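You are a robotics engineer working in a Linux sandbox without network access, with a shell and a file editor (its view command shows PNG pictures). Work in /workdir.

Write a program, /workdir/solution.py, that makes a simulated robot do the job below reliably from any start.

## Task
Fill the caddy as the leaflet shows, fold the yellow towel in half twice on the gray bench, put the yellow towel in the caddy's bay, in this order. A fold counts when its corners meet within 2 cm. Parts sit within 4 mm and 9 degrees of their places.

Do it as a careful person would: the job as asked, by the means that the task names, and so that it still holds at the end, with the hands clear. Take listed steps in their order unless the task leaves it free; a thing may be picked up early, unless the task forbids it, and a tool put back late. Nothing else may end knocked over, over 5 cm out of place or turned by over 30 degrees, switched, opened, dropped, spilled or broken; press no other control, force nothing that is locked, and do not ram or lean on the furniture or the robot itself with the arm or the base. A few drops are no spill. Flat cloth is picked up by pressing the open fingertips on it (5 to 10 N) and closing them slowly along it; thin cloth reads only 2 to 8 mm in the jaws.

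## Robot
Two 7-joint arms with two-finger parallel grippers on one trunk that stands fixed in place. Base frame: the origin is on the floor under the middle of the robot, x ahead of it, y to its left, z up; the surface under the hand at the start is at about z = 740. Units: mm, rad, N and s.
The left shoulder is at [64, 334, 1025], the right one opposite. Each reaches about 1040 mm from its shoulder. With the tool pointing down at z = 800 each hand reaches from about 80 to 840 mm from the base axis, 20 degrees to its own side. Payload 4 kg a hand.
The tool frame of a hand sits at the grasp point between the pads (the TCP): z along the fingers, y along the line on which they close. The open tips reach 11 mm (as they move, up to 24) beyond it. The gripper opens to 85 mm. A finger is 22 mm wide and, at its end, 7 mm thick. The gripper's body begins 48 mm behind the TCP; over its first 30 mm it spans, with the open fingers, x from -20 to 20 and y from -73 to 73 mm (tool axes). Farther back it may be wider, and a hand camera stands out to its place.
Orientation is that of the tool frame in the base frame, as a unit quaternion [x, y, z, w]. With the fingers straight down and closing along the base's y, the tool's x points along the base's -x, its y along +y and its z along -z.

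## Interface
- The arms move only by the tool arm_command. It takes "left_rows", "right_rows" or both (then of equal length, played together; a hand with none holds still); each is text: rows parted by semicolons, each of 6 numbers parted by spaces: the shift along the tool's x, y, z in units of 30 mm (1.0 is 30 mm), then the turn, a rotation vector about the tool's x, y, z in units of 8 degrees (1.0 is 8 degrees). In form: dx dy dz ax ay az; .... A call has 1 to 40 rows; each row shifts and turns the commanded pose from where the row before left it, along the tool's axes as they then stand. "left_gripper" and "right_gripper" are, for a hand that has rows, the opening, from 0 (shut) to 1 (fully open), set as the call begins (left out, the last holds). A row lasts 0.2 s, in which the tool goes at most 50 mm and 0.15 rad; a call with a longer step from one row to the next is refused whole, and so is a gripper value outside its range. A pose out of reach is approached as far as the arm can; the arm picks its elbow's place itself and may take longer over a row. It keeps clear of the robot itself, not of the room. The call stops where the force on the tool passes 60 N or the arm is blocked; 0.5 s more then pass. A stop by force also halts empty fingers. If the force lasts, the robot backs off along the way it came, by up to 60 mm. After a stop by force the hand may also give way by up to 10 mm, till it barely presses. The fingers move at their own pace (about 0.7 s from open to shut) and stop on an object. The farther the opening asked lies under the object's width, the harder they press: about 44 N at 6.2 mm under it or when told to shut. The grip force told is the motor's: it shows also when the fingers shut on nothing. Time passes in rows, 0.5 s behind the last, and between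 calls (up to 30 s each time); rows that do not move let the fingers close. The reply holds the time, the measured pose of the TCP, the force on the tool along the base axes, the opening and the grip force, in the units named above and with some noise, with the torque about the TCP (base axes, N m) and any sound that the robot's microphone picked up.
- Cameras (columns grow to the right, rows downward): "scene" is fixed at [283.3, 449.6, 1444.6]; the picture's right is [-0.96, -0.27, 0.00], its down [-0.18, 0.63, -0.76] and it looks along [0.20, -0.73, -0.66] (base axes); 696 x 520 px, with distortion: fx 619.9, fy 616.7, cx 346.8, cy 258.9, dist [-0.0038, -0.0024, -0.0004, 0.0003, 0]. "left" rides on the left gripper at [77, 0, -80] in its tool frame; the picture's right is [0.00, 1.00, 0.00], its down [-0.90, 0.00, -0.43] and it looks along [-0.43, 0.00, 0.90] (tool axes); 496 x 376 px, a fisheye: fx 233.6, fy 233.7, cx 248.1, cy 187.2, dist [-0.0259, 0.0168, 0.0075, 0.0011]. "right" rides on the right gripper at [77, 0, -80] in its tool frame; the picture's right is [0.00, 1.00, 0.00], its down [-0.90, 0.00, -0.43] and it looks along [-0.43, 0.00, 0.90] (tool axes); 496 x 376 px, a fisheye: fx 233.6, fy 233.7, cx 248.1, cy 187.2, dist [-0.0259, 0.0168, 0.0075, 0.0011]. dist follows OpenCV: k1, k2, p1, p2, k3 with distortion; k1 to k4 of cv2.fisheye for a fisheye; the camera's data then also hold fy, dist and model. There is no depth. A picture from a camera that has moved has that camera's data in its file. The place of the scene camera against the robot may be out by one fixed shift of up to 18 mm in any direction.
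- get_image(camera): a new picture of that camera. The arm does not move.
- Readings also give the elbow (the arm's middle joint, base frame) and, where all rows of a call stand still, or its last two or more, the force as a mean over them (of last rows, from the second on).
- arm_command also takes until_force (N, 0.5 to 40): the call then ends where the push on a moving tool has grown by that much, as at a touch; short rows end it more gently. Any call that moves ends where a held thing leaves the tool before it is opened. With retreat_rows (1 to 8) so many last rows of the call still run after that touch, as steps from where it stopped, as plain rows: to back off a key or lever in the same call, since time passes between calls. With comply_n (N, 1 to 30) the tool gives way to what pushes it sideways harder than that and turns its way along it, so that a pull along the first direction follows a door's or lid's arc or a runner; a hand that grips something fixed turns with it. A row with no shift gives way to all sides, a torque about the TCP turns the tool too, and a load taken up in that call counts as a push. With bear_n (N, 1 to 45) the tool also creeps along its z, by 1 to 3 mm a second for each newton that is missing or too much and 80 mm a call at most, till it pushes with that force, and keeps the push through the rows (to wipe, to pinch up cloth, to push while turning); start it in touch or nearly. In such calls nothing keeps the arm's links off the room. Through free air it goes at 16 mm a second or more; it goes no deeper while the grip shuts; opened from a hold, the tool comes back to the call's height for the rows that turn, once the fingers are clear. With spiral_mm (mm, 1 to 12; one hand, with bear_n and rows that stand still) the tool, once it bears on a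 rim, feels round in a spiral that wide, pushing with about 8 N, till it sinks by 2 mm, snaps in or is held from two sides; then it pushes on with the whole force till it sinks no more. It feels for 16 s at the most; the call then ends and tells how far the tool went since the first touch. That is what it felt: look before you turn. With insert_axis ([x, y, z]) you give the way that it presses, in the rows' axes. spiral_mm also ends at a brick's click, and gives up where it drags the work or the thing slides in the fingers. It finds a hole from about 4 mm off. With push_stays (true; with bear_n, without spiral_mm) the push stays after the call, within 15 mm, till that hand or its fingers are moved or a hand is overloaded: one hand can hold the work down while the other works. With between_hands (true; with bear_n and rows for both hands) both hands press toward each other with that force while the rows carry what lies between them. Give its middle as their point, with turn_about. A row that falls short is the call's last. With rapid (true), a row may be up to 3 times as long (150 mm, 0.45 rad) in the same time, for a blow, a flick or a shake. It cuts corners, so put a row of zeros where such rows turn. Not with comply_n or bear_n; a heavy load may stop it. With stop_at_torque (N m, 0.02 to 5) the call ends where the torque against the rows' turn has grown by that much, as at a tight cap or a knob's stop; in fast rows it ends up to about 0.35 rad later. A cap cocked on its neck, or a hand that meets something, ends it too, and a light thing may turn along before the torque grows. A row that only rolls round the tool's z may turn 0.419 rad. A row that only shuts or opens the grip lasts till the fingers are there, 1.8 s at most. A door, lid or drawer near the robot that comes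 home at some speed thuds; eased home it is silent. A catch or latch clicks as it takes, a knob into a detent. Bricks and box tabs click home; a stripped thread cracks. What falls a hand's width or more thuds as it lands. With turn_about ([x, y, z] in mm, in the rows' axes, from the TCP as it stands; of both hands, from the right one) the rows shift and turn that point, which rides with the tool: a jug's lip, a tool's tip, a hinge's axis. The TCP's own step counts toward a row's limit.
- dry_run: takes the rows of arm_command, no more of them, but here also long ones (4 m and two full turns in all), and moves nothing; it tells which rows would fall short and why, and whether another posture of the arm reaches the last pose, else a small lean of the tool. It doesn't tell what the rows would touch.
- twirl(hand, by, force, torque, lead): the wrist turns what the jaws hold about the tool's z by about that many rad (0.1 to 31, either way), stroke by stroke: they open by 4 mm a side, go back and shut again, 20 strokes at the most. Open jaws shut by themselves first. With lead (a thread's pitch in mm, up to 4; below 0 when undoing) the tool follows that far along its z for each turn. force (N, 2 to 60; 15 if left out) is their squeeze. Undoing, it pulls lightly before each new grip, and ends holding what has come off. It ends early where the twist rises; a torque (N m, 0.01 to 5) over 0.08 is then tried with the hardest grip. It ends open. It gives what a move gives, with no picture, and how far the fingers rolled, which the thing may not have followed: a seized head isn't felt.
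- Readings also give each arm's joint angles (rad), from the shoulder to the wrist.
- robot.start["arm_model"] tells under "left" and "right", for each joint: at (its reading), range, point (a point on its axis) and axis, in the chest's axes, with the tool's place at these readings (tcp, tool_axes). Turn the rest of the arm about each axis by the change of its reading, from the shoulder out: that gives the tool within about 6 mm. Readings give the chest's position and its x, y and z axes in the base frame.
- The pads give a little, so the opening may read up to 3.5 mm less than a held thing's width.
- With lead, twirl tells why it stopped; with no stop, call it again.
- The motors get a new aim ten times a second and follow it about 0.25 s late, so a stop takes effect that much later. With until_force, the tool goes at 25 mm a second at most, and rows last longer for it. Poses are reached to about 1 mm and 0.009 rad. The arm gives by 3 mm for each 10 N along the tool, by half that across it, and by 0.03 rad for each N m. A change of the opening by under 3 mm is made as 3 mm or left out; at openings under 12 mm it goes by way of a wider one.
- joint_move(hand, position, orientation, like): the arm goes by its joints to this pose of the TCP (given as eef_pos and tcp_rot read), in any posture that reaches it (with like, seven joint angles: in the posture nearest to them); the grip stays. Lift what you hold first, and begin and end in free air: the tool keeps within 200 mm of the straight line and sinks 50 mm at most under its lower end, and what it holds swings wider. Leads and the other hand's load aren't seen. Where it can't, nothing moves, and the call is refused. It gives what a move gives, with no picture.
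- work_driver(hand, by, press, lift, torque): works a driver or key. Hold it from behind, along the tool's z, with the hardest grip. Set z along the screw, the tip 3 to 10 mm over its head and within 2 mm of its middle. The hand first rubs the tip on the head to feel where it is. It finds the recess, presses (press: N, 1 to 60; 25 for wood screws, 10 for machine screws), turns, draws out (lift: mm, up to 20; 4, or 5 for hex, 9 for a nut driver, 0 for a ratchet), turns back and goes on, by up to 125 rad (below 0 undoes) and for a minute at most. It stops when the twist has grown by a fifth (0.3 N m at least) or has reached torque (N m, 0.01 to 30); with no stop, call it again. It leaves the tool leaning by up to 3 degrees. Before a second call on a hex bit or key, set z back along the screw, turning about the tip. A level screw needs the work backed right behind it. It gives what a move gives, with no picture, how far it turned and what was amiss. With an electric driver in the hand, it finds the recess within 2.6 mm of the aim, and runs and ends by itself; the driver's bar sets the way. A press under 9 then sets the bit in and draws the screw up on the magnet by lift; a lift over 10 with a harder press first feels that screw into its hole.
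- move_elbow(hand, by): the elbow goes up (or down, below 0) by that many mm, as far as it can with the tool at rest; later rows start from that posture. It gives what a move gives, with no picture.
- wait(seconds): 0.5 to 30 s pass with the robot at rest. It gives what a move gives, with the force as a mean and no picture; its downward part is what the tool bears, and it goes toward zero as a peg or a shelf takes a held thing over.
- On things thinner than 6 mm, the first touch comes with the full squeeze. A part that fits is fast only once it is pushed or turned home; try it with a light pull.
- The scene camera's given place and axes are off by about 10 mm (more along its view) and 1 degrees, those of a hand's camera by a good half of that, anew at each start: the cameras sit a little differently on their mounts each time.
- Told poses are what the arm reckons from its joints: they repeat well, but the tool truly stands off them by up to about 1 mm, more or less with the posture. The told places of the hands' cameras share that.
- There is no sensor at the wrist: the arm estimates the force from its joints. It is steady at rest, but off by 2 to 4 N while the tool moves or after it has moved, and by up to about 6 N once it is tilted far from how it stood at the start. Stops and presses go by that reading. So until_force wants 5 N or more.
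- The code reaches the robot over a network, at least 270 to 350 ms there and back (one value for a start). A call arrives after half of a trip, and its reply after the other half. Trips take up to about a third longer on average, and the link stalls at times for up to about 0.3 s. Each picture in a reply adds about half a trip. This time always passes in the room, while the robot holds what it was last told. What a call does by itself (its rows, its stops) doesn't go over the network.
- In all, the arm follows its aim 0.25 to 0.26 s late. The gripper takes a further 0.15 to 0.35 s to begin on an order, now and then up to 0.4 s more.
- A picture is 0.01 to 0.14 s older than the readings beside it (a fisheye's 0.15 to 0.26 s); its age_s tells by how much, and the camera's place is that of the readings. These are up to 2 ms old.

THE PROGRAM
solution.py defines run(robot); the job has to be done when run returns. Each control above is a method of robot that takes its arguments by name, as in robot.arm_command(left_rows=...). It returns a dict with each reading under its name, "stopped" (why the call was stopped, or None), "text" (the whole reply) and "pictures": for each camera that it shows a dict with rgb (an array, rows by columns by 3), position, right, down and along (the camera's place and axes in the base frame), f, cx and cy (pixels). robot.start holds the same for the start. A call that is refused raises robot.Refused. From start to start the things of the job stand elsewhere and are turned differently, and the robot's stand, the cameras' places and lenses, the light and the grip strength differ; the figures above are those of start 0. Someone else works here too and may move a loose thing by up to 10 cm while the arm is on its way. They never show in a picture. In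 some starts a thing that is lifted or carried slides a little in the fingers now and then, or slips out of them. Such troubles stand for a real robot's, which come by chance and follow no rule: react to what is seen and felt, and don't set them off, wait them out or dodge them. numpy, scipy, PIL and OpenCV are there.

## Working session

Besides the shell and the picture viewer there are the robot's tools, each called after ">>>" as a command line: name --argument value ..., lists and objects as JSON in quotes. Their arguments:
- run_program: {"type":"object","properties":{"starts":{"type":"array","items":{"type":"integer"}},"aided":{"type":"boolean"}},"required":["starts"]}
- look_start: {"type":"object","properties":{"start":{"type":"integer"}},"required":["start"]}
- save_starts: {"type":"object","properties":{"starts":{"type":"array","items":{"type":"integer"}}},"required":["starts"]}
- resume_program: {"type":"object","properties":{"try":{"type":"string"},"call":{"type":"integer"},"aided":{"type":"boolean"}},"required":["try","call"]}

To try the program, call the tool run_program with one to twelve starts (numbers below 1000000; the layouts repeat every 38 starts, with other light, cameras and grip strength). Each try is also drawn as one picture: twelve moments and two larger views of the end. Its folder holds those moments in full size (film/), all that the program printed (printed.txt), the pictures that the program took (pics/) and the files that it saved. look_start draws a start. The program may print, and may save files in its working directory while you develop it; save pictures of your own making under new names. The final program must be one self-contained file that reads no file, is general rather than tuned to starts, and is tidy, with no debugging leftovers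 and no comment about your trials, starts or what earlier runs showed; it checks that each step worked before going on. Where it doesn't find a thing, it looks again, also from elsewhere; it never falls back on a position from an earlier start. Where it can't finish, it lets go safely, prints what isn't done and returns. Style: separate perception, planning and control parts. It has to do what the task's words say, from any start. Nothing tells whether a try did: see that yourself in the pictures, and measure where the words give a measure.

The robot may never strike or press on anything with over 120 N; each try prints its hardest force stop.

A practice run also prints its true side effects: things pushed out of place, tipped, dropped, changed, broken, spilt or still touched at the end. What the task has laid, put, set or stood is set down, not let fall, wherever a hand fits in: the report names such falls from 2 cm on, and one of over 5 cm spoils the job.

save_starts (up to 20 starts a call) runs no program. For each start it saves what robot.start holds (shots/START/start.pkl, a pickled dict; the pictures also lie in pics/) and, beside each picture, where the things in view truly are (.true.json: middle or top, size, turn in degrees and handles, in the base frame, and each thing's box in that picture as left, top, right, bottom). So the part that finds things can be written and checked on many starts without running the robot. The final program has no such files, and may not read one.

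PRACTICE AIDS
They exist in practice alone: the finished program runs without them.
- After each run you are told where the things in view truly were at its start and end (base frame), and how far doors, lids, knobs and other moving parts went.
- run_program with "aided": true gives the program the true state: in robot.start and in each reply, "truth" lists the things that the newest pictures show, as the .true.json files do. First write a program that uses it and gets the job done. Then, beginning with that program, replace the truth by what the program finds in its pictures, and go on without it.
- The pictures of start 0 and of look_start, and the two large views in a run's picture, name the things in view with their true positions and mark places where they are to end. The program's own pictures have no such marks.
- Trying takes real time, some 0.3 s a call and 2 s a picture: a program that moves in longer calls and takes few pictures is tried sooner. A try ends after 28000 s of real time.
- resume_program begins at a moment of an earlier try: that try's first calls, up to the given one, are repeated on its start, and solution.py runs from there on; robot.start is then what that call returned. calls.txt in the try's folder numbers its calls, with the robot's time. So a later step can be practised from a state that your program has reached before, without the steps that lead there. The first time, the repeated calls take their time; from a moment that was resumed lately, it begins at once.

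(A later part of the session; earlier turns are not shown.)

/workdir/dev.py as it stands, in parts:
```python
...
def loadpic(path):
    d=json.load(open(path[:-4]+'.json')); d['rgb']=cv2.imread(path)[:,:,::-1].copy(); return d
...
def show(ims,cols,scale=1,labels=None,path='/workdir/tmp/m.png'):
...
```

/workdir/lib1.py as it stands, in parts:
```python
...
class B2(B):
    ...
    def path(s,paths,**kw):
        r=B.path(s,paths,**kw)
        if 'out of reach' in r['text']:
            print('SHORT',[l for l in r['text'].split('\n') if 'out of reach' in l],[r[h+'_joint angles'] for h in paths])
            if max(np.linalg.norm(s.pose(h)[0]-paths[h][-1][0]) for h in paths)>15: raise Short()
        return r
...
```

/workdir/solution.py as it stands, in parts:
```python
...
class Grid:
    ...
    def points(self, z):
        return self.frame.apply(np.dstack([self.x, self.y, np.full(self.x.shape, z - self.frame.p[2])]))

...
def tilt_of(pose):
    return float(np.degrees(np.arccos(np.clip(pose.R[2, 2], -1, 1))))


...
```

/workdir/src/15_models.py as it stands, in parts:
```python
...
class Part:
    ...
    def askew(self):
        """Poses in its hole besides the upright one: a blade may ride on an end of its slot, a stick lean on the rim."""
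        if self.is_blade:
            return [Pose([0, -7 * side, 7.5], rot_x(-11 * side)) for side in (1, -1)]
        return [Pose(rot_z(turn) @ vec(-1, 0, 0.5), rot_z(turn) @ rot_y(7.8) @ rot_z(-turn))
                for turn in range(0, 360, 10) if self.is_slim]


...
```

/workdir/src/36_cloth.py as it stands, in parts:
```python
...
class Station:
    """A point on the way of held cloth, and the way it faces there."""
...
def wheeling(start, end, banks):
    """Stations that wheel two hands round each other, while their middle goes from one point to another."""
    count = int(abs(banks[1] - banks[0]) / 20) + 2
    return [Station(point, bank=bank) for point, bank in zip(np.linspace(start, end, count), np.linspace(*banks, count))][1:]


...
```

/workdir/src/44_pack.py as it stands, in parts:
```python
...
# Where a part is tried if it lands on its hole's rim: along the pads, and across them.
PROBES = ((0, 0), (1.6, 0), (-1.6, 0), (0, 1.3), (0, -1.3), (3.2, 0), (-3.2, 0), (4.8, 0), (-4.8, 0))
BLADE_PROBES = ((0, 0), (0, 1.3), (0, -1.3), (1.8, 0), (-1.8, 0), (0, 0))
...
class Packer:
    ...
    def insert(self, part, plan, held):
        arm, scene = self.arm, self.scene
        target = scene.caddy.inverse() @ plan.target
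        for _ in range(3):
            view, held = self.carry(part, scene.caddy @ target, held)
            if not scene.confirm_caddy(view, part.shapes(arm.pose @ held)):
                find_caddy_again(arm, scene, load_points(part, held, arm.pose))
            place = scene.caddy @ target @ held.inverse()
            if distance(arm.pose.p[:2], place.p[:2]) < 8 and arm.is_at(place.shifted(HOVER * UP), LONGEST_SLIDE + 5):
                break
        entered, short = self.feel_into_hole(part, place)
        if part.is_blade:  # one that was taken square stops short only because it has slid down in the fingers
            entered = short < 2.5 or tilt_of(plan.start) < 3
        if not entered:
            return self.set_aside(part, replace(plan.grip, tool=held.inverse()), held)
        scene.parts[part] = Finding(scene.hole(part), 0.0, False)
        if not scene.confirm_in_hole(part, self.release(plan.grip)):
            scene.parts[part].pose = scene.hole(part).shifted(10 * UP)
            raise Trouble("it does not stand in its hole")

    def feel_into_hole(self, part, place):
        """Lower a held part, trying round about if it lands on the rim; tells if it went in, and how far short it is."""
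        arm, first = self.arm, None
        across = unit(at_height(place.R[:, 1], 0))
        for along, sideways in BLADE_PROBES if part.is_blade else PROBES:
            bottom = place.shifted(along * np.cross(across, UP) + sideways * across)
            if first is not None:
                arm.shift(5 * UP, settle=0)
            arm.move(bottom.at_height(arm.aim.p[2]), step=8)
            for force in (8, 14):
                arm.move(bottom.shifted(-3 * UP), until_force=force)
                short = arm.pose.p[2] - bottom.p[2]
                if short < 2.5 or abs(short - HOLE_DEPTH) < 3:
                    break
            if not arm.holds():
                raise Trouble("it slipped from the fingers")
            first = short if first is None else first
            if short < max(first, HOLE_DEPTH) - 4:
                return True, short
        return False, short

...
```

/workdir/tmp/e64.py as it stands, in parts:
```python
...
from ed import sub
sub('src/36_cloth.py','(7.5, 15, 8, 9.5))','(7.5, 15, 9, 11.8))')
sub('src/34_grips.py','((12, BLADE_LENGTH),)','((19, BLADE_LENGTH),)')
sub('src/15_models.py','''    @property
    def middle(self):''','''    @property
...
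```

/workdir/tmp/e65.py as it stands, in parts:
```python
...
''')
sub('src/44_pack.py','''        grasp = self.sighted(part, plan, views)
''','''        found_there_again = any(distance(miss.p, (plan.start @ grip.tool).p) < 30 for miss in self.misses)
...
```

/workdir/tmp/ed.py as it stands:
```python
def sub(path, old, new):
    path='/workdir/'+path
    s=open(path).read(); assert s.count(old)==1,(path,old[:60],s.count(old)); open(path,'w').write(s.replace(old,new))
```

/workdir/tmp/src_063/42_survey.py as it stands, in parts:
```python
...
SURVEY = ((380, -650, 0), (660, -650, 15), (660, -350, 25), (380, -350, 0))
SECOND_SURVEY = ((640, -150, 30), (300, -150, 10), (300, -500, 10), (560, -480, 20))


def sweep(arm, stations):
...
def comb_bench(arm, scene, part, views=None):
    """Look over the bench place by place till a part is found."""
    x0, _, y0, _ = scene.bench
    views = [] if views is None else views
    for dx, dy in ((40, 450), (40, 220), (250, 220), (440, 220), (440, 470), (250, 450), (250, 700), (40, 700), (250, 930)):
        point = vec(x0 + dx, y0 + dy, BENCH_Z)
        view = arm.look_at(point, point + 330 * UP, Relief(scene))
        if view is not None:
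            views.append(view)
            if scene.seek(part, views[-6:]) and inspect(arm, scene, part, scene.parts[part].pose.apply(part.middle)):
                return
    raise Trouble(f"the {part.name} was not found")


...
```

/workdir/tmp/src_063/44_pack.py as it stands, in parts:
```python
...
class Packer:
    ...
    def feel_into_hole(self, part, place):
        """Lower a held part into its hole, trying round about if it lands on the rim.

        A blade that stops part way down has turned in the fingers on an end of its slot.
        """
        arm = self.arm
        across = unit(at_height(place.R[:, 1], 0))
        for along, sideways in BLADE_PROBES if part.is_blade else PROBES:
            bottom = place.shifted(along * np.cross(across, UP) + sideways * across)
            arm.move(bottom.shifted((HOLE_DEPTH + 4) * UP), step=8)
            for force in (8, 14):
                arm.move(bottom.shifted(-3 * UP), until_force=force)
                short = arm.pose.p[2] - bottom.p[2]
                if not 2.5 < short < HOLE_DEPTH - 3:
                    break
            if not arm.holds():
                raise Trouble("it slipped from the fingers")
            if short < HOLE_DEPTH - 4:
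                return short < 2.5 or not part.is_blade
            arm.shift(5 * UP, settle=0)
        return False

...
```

```bash
cd /workdir; cat > tmp/e66.py <<'E'
import sys; sys.path.insert(0,'tmp')
from ed import sub
sub('src/44_pack.py','''        entered, short = self.feel_into_hole(part, place)
        if part.is_blade:  # one that was taken square stops short only because it has slid down in the fingers
            entered = short < 2.5 or tilt_of(plan.start) < 3
        if not entered:
''','''        # A slim part that was taken square stops short only if it has slid down in the fingers, which is not seen.
        if not (self.feel_into_hole(part, place) or part.is_slim and tilt_of(plan.start) < 3):
''')
sub('src/44_pack.py','''        """Lower a held part, trying round about if it lands on the rim; tells if it went in, and how far short it is."""''','''        """Lower a held part into its hole, trying round about if it lands on the rim; tells whether it went in.

        A blade that stops part way down may have turned in the fingers on an end of its slot.
        """''')
sub('src/44_pack.py','''                return True, short
        return False, short''','''                return short < 2.5 or not part.is_blade
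        return False''')
sub('src/44_pack.py','(4.8, 0), (-4.8, 0))','(4.8, 0), (-4.8, 0), (0, 0))')
sub('src/15_models.py','''Poses in its hole besides the upright one: a blade may ride on an end of its slot, a stick lean on the rim.''','''Its other poses in its hole: a blade may ride on an end of its slot, a stick lean on the rim.''')
sub('src/36_cloth.py','''    return [Station(point, bank=bank) for point, bank in zip(np.linspace(start, end, count), np.linspace(*banks, count))][1:]''','''    points, banks = np.linspace(start, end, count), np.linspace(*banks, count)
    return [Station(point, bank=bank) for point, bank in zip(points[1:], banks[1:])]''')
sub('src/42_survey.py','''    for dx, dy in ((40, 450), (40, 220), (250, 220), (440, 220), (440, 470), (250, 450), (250, 700), (40, 700), (250, 930)):''','''    for dx, dy in BENCH_SPOTS:''')
sub('src/42_survey.py','''(560, -480, 20))
''','''(560, -480, 20))
BENCH_SPOTS = ((40, 450), (40, 220), (250, 220), (440, 220), (440, 470), (250, 450), (250, 700), (40, 700), (250, 930))
''')
E
python3 tmp/e66.py; ./build.sh; awk 'length>120' solution.py | head; sed -n '/def insert/,/def set_aside/p' src/44_pack.py; cat tmp/names.py
```

```text
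2852 solution.py
    def insert(self, part, plan, held):
        arm, scene = self.arm, self.scene
        target = scene.caddy.inverse() @ plan.target
        for _ in range(3):
            view, held = self.carry(part, scene.caddy @ target, held)
            if not scene.confirm_caddy(view, part.shapes(arm.pose @ held)):
                find_caddy_again(arm, scene, load_points(part, held, arm.pose))
            place = scene.caddy @ target @ held.inverse()
            if distance(arm.pose.p[:2], place.p[:2]) < 8 and arm.is_at(place.shifted(HOVER * UP), LONGEST_SLIDE + 5):
                break
        # A slim part that was taken square stops short only if it has slid down in the fingers, which is not seen.
        if not (self.feel_into_hole(part, place) or part.is_slim and tilt_of(plan.start) < 3):
            return self.set_aside(part, replace(plan.grip, tool=held.inverse()), held)
        scene.parts[part] = Finding(scene.hole(part), 0.0, False)
        if not scene.confirm_in_hole(part, self.release(plan.grip)):
            scene.parts[part].pose = scene.hole(part).shifted(10 * UP)
            raise Trouble("it does not stand in its hole")

    def feel_into_hole(self, part, place):
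        """Lower a held part into its hole, trying round about if it lands on the rim; tells whether it went in.

        A blade that stops part way down may have turned in the fingers on an end of its slot.
        """
        arm, first = self.arm, None
        across = unit(at_height(place.R[:, 1], 0))
        for along, sideways in BLADE_PROBES if part.is_blade else PROBES:
            bottom = place.shifted(along * np.cross(across, UP) + sideways * across)
            if first is not None:
                arm.shift(5 * UP, settle=0)
            arm.move(bottom.at_height(arm.aim.p[2]), step=8)
            for force in (8, 14):
                arm.move(bottom.shifted(-3 * UP), until_force=force)
                short = arm.pose.p[2] - bottom.p[2]
                if short < 2.5 or abs(short - HOLE_DEPTH) < 3:
                    break
            if not arm.holds():
                raise Trouble("it slipped from the fingers")
            first = short if first is None else first
            if short < max(first, HOLE_DEPTH) - 4:
                return short < 2.5 or not part.is_blade
        return False

    def set_aside(self, part, grip, held):
import symtable,builtins,ast,re,sys
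src=open('/workdir/solution.py').read(); top=symtable.symtable(src,'s','exec')
defined={s.get_name() for s in top.get_symbols() if s.is_assigned() or s.is_imported() or s.is_namespace()}|set(dir(builtins))
def walk(t):
    for s in t.get_symbols():
        if s.is_referenced() and s.is_global() and s.get_name() not in defined: print('UNDEFINED',s.get_name(),'in',t.get_name())
    for c in t.get_children(): walk(c)
walk(top)
tree=ast.parse(src); seen={}
for n in tree.body:
    if isinstance(n,(ast.FunctionDef,ast.ClassDef)):
        if n.name in seen and n.name!='print': print('TWICE',n.name)
        seen[n.name]=1
if len(sys.argv)>1:
    for n in ast.walk(tree):
        names=[n.name] if isinstance(n,(ast.FunctionDef,ast.ClassDef)) else []
        if isinstance(n,ast.Assign) and n in tree.body: names=[x.id for t in n.targets for x in ast.walk(t) if isinstance(x,ast.Name)]
        for name in names:
            if len(re.findall(r'\b'+name+r'\b',src))<2 and not name.startswith('__'): print('UNUSED',name)
    print('long lines',[i+1 for i,l in enumerate(src.split('\n')) if len(l)>120])
```

>>> run_program --starts '[97,1000,1001,1002]' --aided false

```text
start 97: the program ran to its end; ended at 722 s after 324 calls; force stops 0; side effects: none; picture: runs/064_start97/film.png
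truly, at the start (base frame, mm): green caddy middle [605.0, -115.0, 755.0], turned -77.0 degrees; bamboo rib middle [693.0, -430.0, 776.0], turned -90.0 degrees; blue rib middle [736.0, -430.0, 776.0], turned -90.0 degrees; red rib middle [650.0, -430.0, 776.0], turned -90.0 degrees; slip jar middle [862.0, -429.0, 765.0], turned 119.0 degrees; texture roller middle [502.0, -296.0, 773.0], turned -137.0 degrees; round stamp middle [661.0, -352.0, 775.0], turned 56.0 degrees; square stamp middle [520.0, -491.0, 775.0], turned -45.0 degrees; slip brush middle [460.0, -390.0, 819.0], turned -90.0 degrees; yellow towel middle [662.0, 122.0, 759.0], its own corners [[611.0, 113.0, 741.0], [595.0, 196.0, 766.0], [720.0, 105.0, 741.0], [671.0, 22.0, 741.0]], 22% lying open; gray bench top [785.0, -120.0, 740.0], turned -90.0 degrees; caddy's bay top [659.0, -102.0, 746.0], turned -77.0 degrees; drying board middle [595.0, -430.0, 754.0], turned -90.0 degrees
truly, at the end (base frame, mm): green caddy middle [605.0, -115.0, 755.0], turned -77.0 degrees; bamboo rib middle [462.0, -95.0, 773.0], turned -77.0 degrees; blue rib middle [502.0, -86.0, 773.0], turned -77.0 degrees; red rib middle [539.0, -77.0, 773.0], turned -77.0 degrees; slip jar middle [547.0, -149.0, 771.0], turned -152.0 degrees; texture roller middle [565.0, -209.0, 779.0], turned -125.0 degrees; round stamp middle [484.0, -160.0, 772.0], turned 96.0 degrees; square stamp middle [497.0, -222.0, 772.0], turned 12.0 degrees; slip brush middle [524.0, -187.0, 816.0], turned -63.0 degrees; yellow towel middle [662.0, -99.0, 752.0], its own corners [[719.0, -13.0, 747.0], [714.0, -17.0, 765.0], [716.0, -17.0, 757.0], [718.0, -17.0, 749.0]], 25% lying open; gray bench top [785.0, -120.0, 740.0], turned -90.0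 degrees; caddy's bay top [659.0, -102.0, 746.0], turned -77.0 degrees; drying board middle [594.0, -430.0, 754.0], turned -90.0 degrees
Done: the caddy is filled and the folded towel lies in its bay.

start 1000: the program ran to its end; ended at 932 s after 419 calls; force stops 0; side effects: none; picture: runs/064_start1000/film.png
truly, at the start (base frame, mm): green caddy middle [459.0, -243.0, 755.0], turned -101.0 degrees; bamboo rib middle [537.0, -521.0, 776.0], turned -90.0 degrees; blue rib middle [580.0, -521.0, 776.0], turned -90.0 degrees; red rib middle [494.0, -521.0, 776.0], turned -90.0 degrees; slip jar middle [418.0, -661.0, 765.0], turned 159.0 degrees; texture roller middle [574.0, -670.0, 773.0], turned -100.0 degrees; round stamp middle [651.0, -434.0, 766.0], turned -159.0 degrees; square stamp middle [706.0, -522.0, 766.0], turned 18.0 degrees; slip brush middle [305.0, -481.0, 819.0], turned -90.0 degrees; yellow towel middle [547.0, -18.0, 758.0], its own corners [[501.0, -25.0, 741.0], [458.0, 53.0, 753.0], [588.0, -45.0, 776.0], [611.0, -107.0, 741.0]], 25% lying open; gray bench top [635.0, -220.0, 740.0], turned -90.0 degrees; caddy's bay top [513.0, -253.0, 746.0], turned -101.0 degrees; drying board middle [439.0, -521.0, 754.0], turned -90.0 degrees
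truly, at the end (base frame, mm): green caddy middle [459.0, -243.0, 755.0], turned -101.0 degrees; bamboo rib middle [337.0, -168.0, 773.0], turned -100.0 degrees; blue rib middle [376.0, -176.0, 773.0], turned -101.0 degrees; red rib middle [415.0, -184.0, 773.0], turned -100.0 degrees; slip jar middle [392.0, -253.0, 771.0], turned -131.0 degrees; texture roller middle [385.0, -314.0, 779.0], turned -63.0 degrees; round stamp middle [330.0, -237.0, 772.0], turned -128.0 degrees; square stamp middle [317.0, -298.0, 772.0], turned 169.0 degrees; slip brush middle [355.0, -278.0, 816.0], turned -45.0 degrees; yellow towel middle [519.0, -250.0, 751.0], its own corners [[607.0, -203.0, 750.0], [610.0, -206.0, 753.0], [610.0, -210.0, 753.0], [602.0, -192.0, 747.0]], 26% lying open; gray bench top [635.0, -220.0, 740.0], turned -90.0 degrees; caddy's bay top [514.0, -254.0, 746.0], turned -101.0 degrees; drying board middle [440.0, -521.0, 754.0], turned -90.0 degrees
Done: the caddy is filled and the folded towel lies in its bay.

start 1001: the program ran to its end; ended at 147 s after 67 calls; force stops 0; side effects: none; picture: runs/064_start1001/film.png
truly, at the start (base frame, mm): green caddy middle [468.0, -142.0, 755.0], turned -96.0 degrees; bamboo rib middle [507.0, -459.0, 776.0], turned -87.0 degrees; blue rib middle [550.0, -456.0, 776.0], turned -87.0 degrees; red rib middle [464.0, -461.0, 776.0], turned -87.0 degrees; slip jar middle [387.0, -637.0, 765.0], turned -160.0 degrees; texture roller middle [451.0, -534.0, 782.0], turned 81.0 degrees; round stamp middle [347.0, -484.0, 775.0], turned 49.0 degrees; square stamp middle [298.0, -587.0, 766.0], turned 34.0 degrees; slip brush middle [272.0, -431.0, 819.0], turned -87.0 degrees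; yellow towel middle [404.0, 46.0, 763.0], its own corners [[374.0, 42.0, 741.0], [319.0, 97.0, 764.0], [468.0, 55.0, 741.0], [474.0, -35.0, 743.0]], 23% lying open; gray bench top [585.0, -170.0, 740.0], turned -90.0 degrees; caddy's bay top [523.0, -148.0, 746.0], turned -96.0 degrees; drying board middle [409.0, -464.0, 754.0], turned -87.0 degrees
truly, at the end (base frame, mm): green caddy middle [468.0, -142.0, 755.0], turned -96.0 degrees; bamboo rib middle [507.0, -459.0, 776.0], turned -87.0 degrees; blue rib middle [486.0, -317.0, 743.0], turned 102.0 degrees; red rib middle [419.0, -86.0, 773.0], turned -96.0 degrees; slip jar middle [387.0, -637.0, 765.0], turned -160.0 degrees; texture roller middle [451.0, -534.0, 782.0], turned 81.0 degrees; round stamp middle [347.0, -484.0, 775.0], turned 49.0 degrees; square stamp middle [298.0, -587.0, 766.0], turned 34.0 degrees; slip brush middle [272.0, -431.0, 819.0], turned -87.0 degrees; yellow towel middle [521.0, 108.0, 754.0], its own corners [[516.0, 168.0, 742.0], [659.0, 88.0, 767.0], [553.0, 229.0, 741.0], [404.0, 187.0, 749.0]], 34% lying open; gray bench top [585.0, -170.0, 740.0], turned -90.0 degrees; caddy's bay top [523.0, -148.0, 746.0], turned -96.0 degrees; drying board middle [409.0, -464.0, 754.0], turned -87.0 degrees
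blue rib: the right arm was stopped on its way: stopped in row 7 (right hand): the held thing left the tool; the commanded pose is now the measured one
Not done: filling the caddy and folding the towel and laying it in the bay (there is no way to take hold of the blue rib).

start 1002: the program ran to its end; ended at 871 s after 386 calls; force stops 0; side effects: none; picture: runs/064_start1002/film.png
truly, at the start (base frame, mm): green caddy middle [550.0, -224.0, 755.0], turned -92.0 degrees; bamboo rib middle [580.0, -503.0, 776.0], turned -89.0 degrees; blue rib middle [623.0, -502.0, 776.0], turned -89.0 degrees; red rib middle [537.0, -504.0, 776.0], turned -89.0 degrees; slip jar middle [324.0, -526.0, 774.0], turned 90.0 degrees; texture roller middle [342.0, -577.0, 782.0], turned -51.0 degrees; round stamp middle [446.0, -508.0, 775.0], turned 160.0 degrees; square stamp middle [459.0, -446.0, 775.0], turned -85.0 degrees; slip brush middle [346.0, -468.0, 819.0], turned -89.0 degrees; yellow towel middle [493.0, 76.0, 761.0], its own corners [[456.0, 79.0, 741.0], [426.0, 154.0, 765.0], [560.0, 66.0, 741.0], [531.0, -30.0, 741.0]], 23% lying open; gray bench top [685.0, -170.0, 740.0], turned -90.0 degrees; caddy's bay top [605.0, -226.0, 746.0], turned -92.0 degrees; drying board middle [482.0, -505.0, 754.0], turned -89.0 degrees
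truly, at the end (base frame, mm): green caddy middle [550.0, -224.0, 755.0], turned -92.0 degrees; bamboo rib middle [417.0, -170.0, 773.0], turned -92.0 degrees; blue rib middle [457.0, -169.0, 773.0], turned -92.0 degrees; red rib middle [497.0, -170.0, 773.0], turned -92.0 degrees; slip jar middle [484.0, -243.0, 771.0], turned 72.0 degrees; texture roller middle [486.0, -305.0, 779.0], turned -6.0 degrees; round stamp middle [420.0, -238.0, 772.0], turned -161.0 degrees; square stamp middle [419.0, -299.0, 772.0], turned -92.0 degrees; slip brush middle [453.0, -273.0, 816.0], turned -45.0 degrees; yellow towel middle [604.0, -229.0, 753.0], its own corners [[680.0, -163.0, 756.0], [678.0, -175.0, 753.0], [669.0, -150.0, 747.0], [673.0, -160.0, 751.0]], 25% lying open; gray bench top [685.0, -170.0, 740.0], turned -90.0 degrees; caddy's bay top [605.0, -226.0, 746.0], turned -92.0 degrees; drying board middle [482.0, -505.0, 754.0], turned -89.0 degrees
Done: the caddy is filled and the folded towel lies in its bay.
```

```bash
cd /workdir; for s in 97 1000 1002 1001; do echo == $s; ls runs/064_start$s/pics | tail -9 | tr '\n' ' '; ls runs/064_start$s/film | tr '\n' ' '; echo; done; tail -42 runs/064_start1002/calls.txt | tr '\n' ';'; cat runs/064_start1002/pics/$(ls runs/064_start1002/pics | grep json | tail -1); cat tmp/mv.py
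```

```text
== 97
323_right.png 341_right.json 341_right.png 343_right.json 343_right.png 368_right.json 368_right.png 370_right.json 370_right.png 00_0s.png 01_28s.png 02_68s.png 03_100s.png 04_129s.png 05_162s.png 06_232s.png 07_289s.png 08_368s.png 09_454s.png 10_636s.png 11_722s.png 
== 1000
421_right.png 442_right.json 442_right.png 444_right.json 444_right.png 469_right.json 469_right.png 472_right.json 472_right.png 00_0s.png 01_43s.png 02_80s.png 03_116s.png 04_168s.png 05_235s.png 06_293s.png 07_406s.png 08_568s.png 09_706s.png 10_826s.png 11_932s.png 
== 1002
393_right.png 409_right.json 409_right.png 411_right.json 411_right.png 433_right.json 433_right.png 435_right.json 435_right.png 00_0s.png 01_42s.png 02_71s.png 03_108s.png 04_159s.png 05_203s.png 06_281s.png 07_355s.png 08_501s.png 09_696s.png 10_775s.png 11_871s.png 
== 1001
066_right.png 070_right.json 070_right.png 079_right.json 079_right.png 081_right.json 081_right.png 084_right.json 084_right.png 00_0s.png 01_12s.png 02_27s.png 03_40s.png 04_55s.png 05_70s.png 06_82s.png 07_94s.png 08_106s.png 09_119s.png 10_136s.png 11_147s.png 
345 759.9 s arm_command;346 763.0 s arm_command;347 764.1 s arm_command;348 767.0 s arm_command;349 769.2 s arm_command;350 775.2 s arm_command;351 777.4 s arm_command;352 778.8 s arm_command;353 780.5 s arm_command;354 789.0 s arm_command;355 791.2 s arm_command;356 793.4 s arm_command;357 796.4 s arm_command;358 799.0 s arm_command;359 799.3 s get_image;360 804.7 s arm_command;361 805.0 s get_image;362 807.6 s arm_command;363 809.1 s arm_command;364 811.3 s arm_command;365 813.5 s arm_command;366 821.3 s arm_command;367 822.9 s arm_command;368 824.8 s arm_command;369 825.8 s arm_command;370 828.6 s arm_command;371 830.8 s arm_command;372 835.4 s arm_command;373 836.4 s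 arm_command;374 845.4 s arm_command;375 847.0 s arm_command;376 848.4 s arm_command;377 850.7 s arm_command;378 852.5 s arm_command;379 854.9 s arm_command;380 856.5 s arm_command;381 858.6 s arm_command;382 858.9 s get_image;383 862.1 s arm_command;384 862.4 s get_image;385 866.6 s arm_command;386 870.5 s arm_command;{"position": [605.4, -224.1, 1010.0], "right": [0.9841, -0.1772, 0.0002], "down": [-0.1707, -0.9477, 0.2696], "along": [-0.0476, -0.2655, -0.9629], "f": 233.6, "cx": 248.1, "cy": 187.2, "fy": 233.7, "dist": [-0.0259, 0.0168, 0.0075, 0.0011], "model": "fisheye", "age_s": 0.159}import sys; sys.path.insert(0,'/workdir')
from dev import *
# mv.py cols scale run:slice ...
ims=[];L=[]
for a in sys.argv[3:]:
    run,ns=a.split(':',1); V=views(run)
    V=eval('V['+ns+']') if ':' in ns else [v for v in V if v.n in eval(ns+',')]
    ims+=[v.rgb for v in V]; L+=[f'{run[4:]} {v.side[0]}{v.n}' for v in V]
show(ims,int(sys.argv[1]),float(sys.argv[2]),L)
```

View /workdir/runs/064_start1001/film.png

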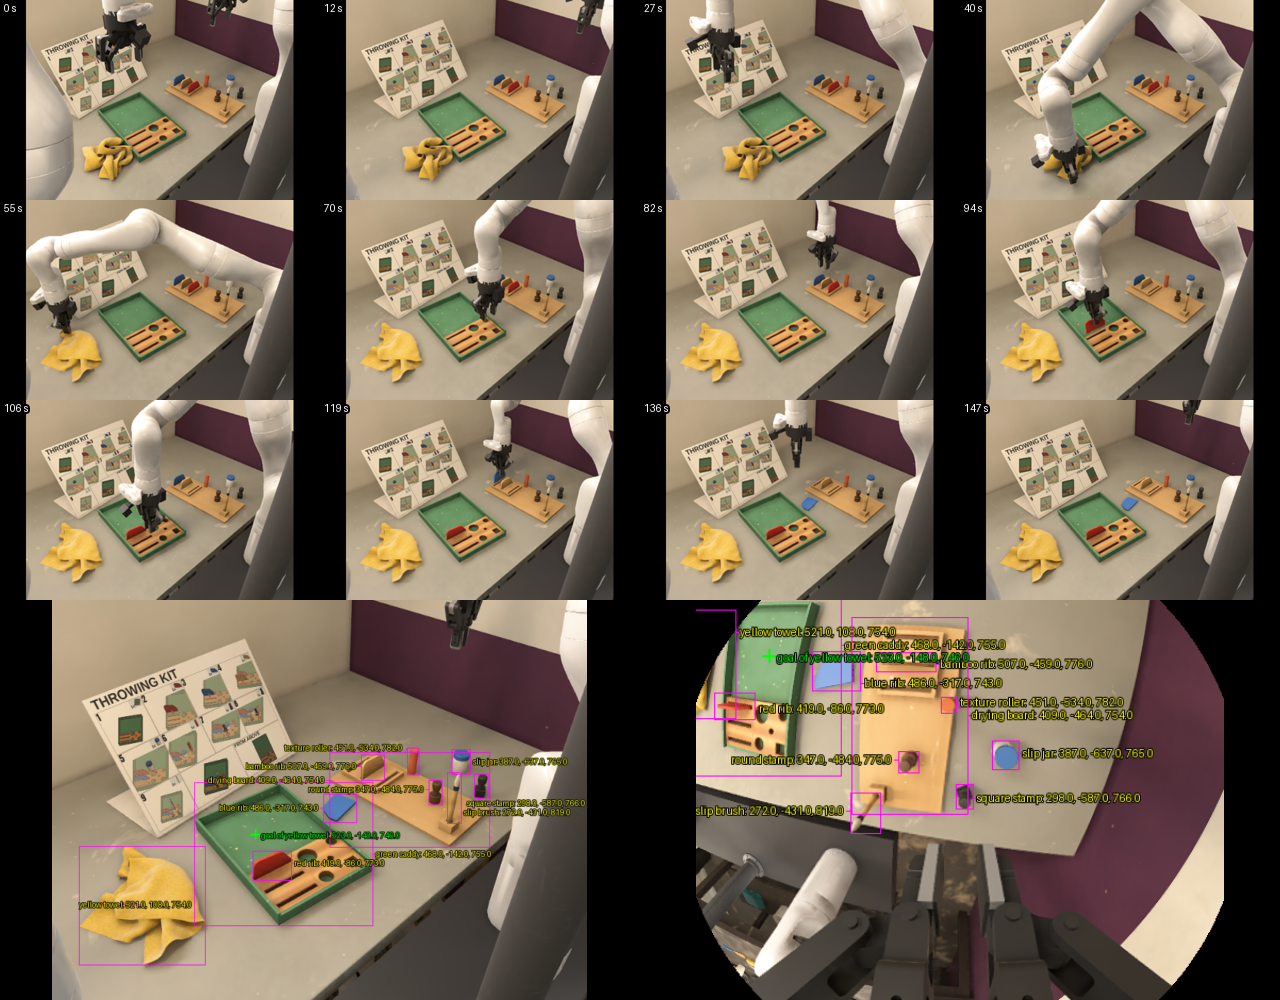

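```bash
cd /workdir; cat > tmp/uv.py <<'E'
import sys; sys.path.insert(0,'/workdir')
from dev import *
# uv.py cols scale crop run:name,name
ims=[];L=[]
for a in sys.argv[4:]:
    run,ns=a.split(':')
    for n in ns.split(','):
        f=glob.glob(f'runs/{run}/pics/{n}_*.png')[0]; im=loadpic(f)['rgb']
        x0,x1,y0,y1=eval(sys.argv[3]); ims.append(im[y0:y1,x0:x1]); L.append(f'{run[9:]} {n}')
show(ims,int(sys.argv[1]),float(sys.argv[2]),L)
E
for s in 97 1000 1002; do ls runs/064_start$s/pics | grep png | tail -24 | tr '\n' ' '; echo; done
python3 tmp/uv.py 3 1.7 100,400,0,260 064_start97:323,343,370 064_start1000:421,444,472 064_start1002:393,411,435
```

```text
201_right.png 208_right.png 210_right.png 212_right.png 214_right.png 217_right.png 220_right.png 231_left.png 233_left.png 235_left.png 242_left.png 244_left.png 246_left.png 255_right.png 257_right.png 259_right.png 271_right.png 286_right.png 306_right.png 323_right.png 341_right.png 343_right.png 368_right.png 370_right.png 
259_right.png 276_right.png 287_left.png 289_left.png 291_left.png 299_right.png 301_right.png 304_right.png 312_right.png 330_right.png 341_left.png 343_left.png 345_left.png 353_right.png 355_right.png 357_right.png 366_right.png 382_right.png 404_right.png 421_right.png 442_right.png 444_right.png 469_right.png 472_right.png 
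219_right.png 221_right.png 223_right.png 232_left.png 234_left.png 236_left.png 245_right.png 262_right.png 273_left.png 275_left.png 277_left.png 286_right.png 288_right.png 290_right.png 299_right.png 314_right.png 333_right.png 359_right.png 377_right.png 393_right.png 409_right.png 411_right.png 433_right.png 435_right.png 
```

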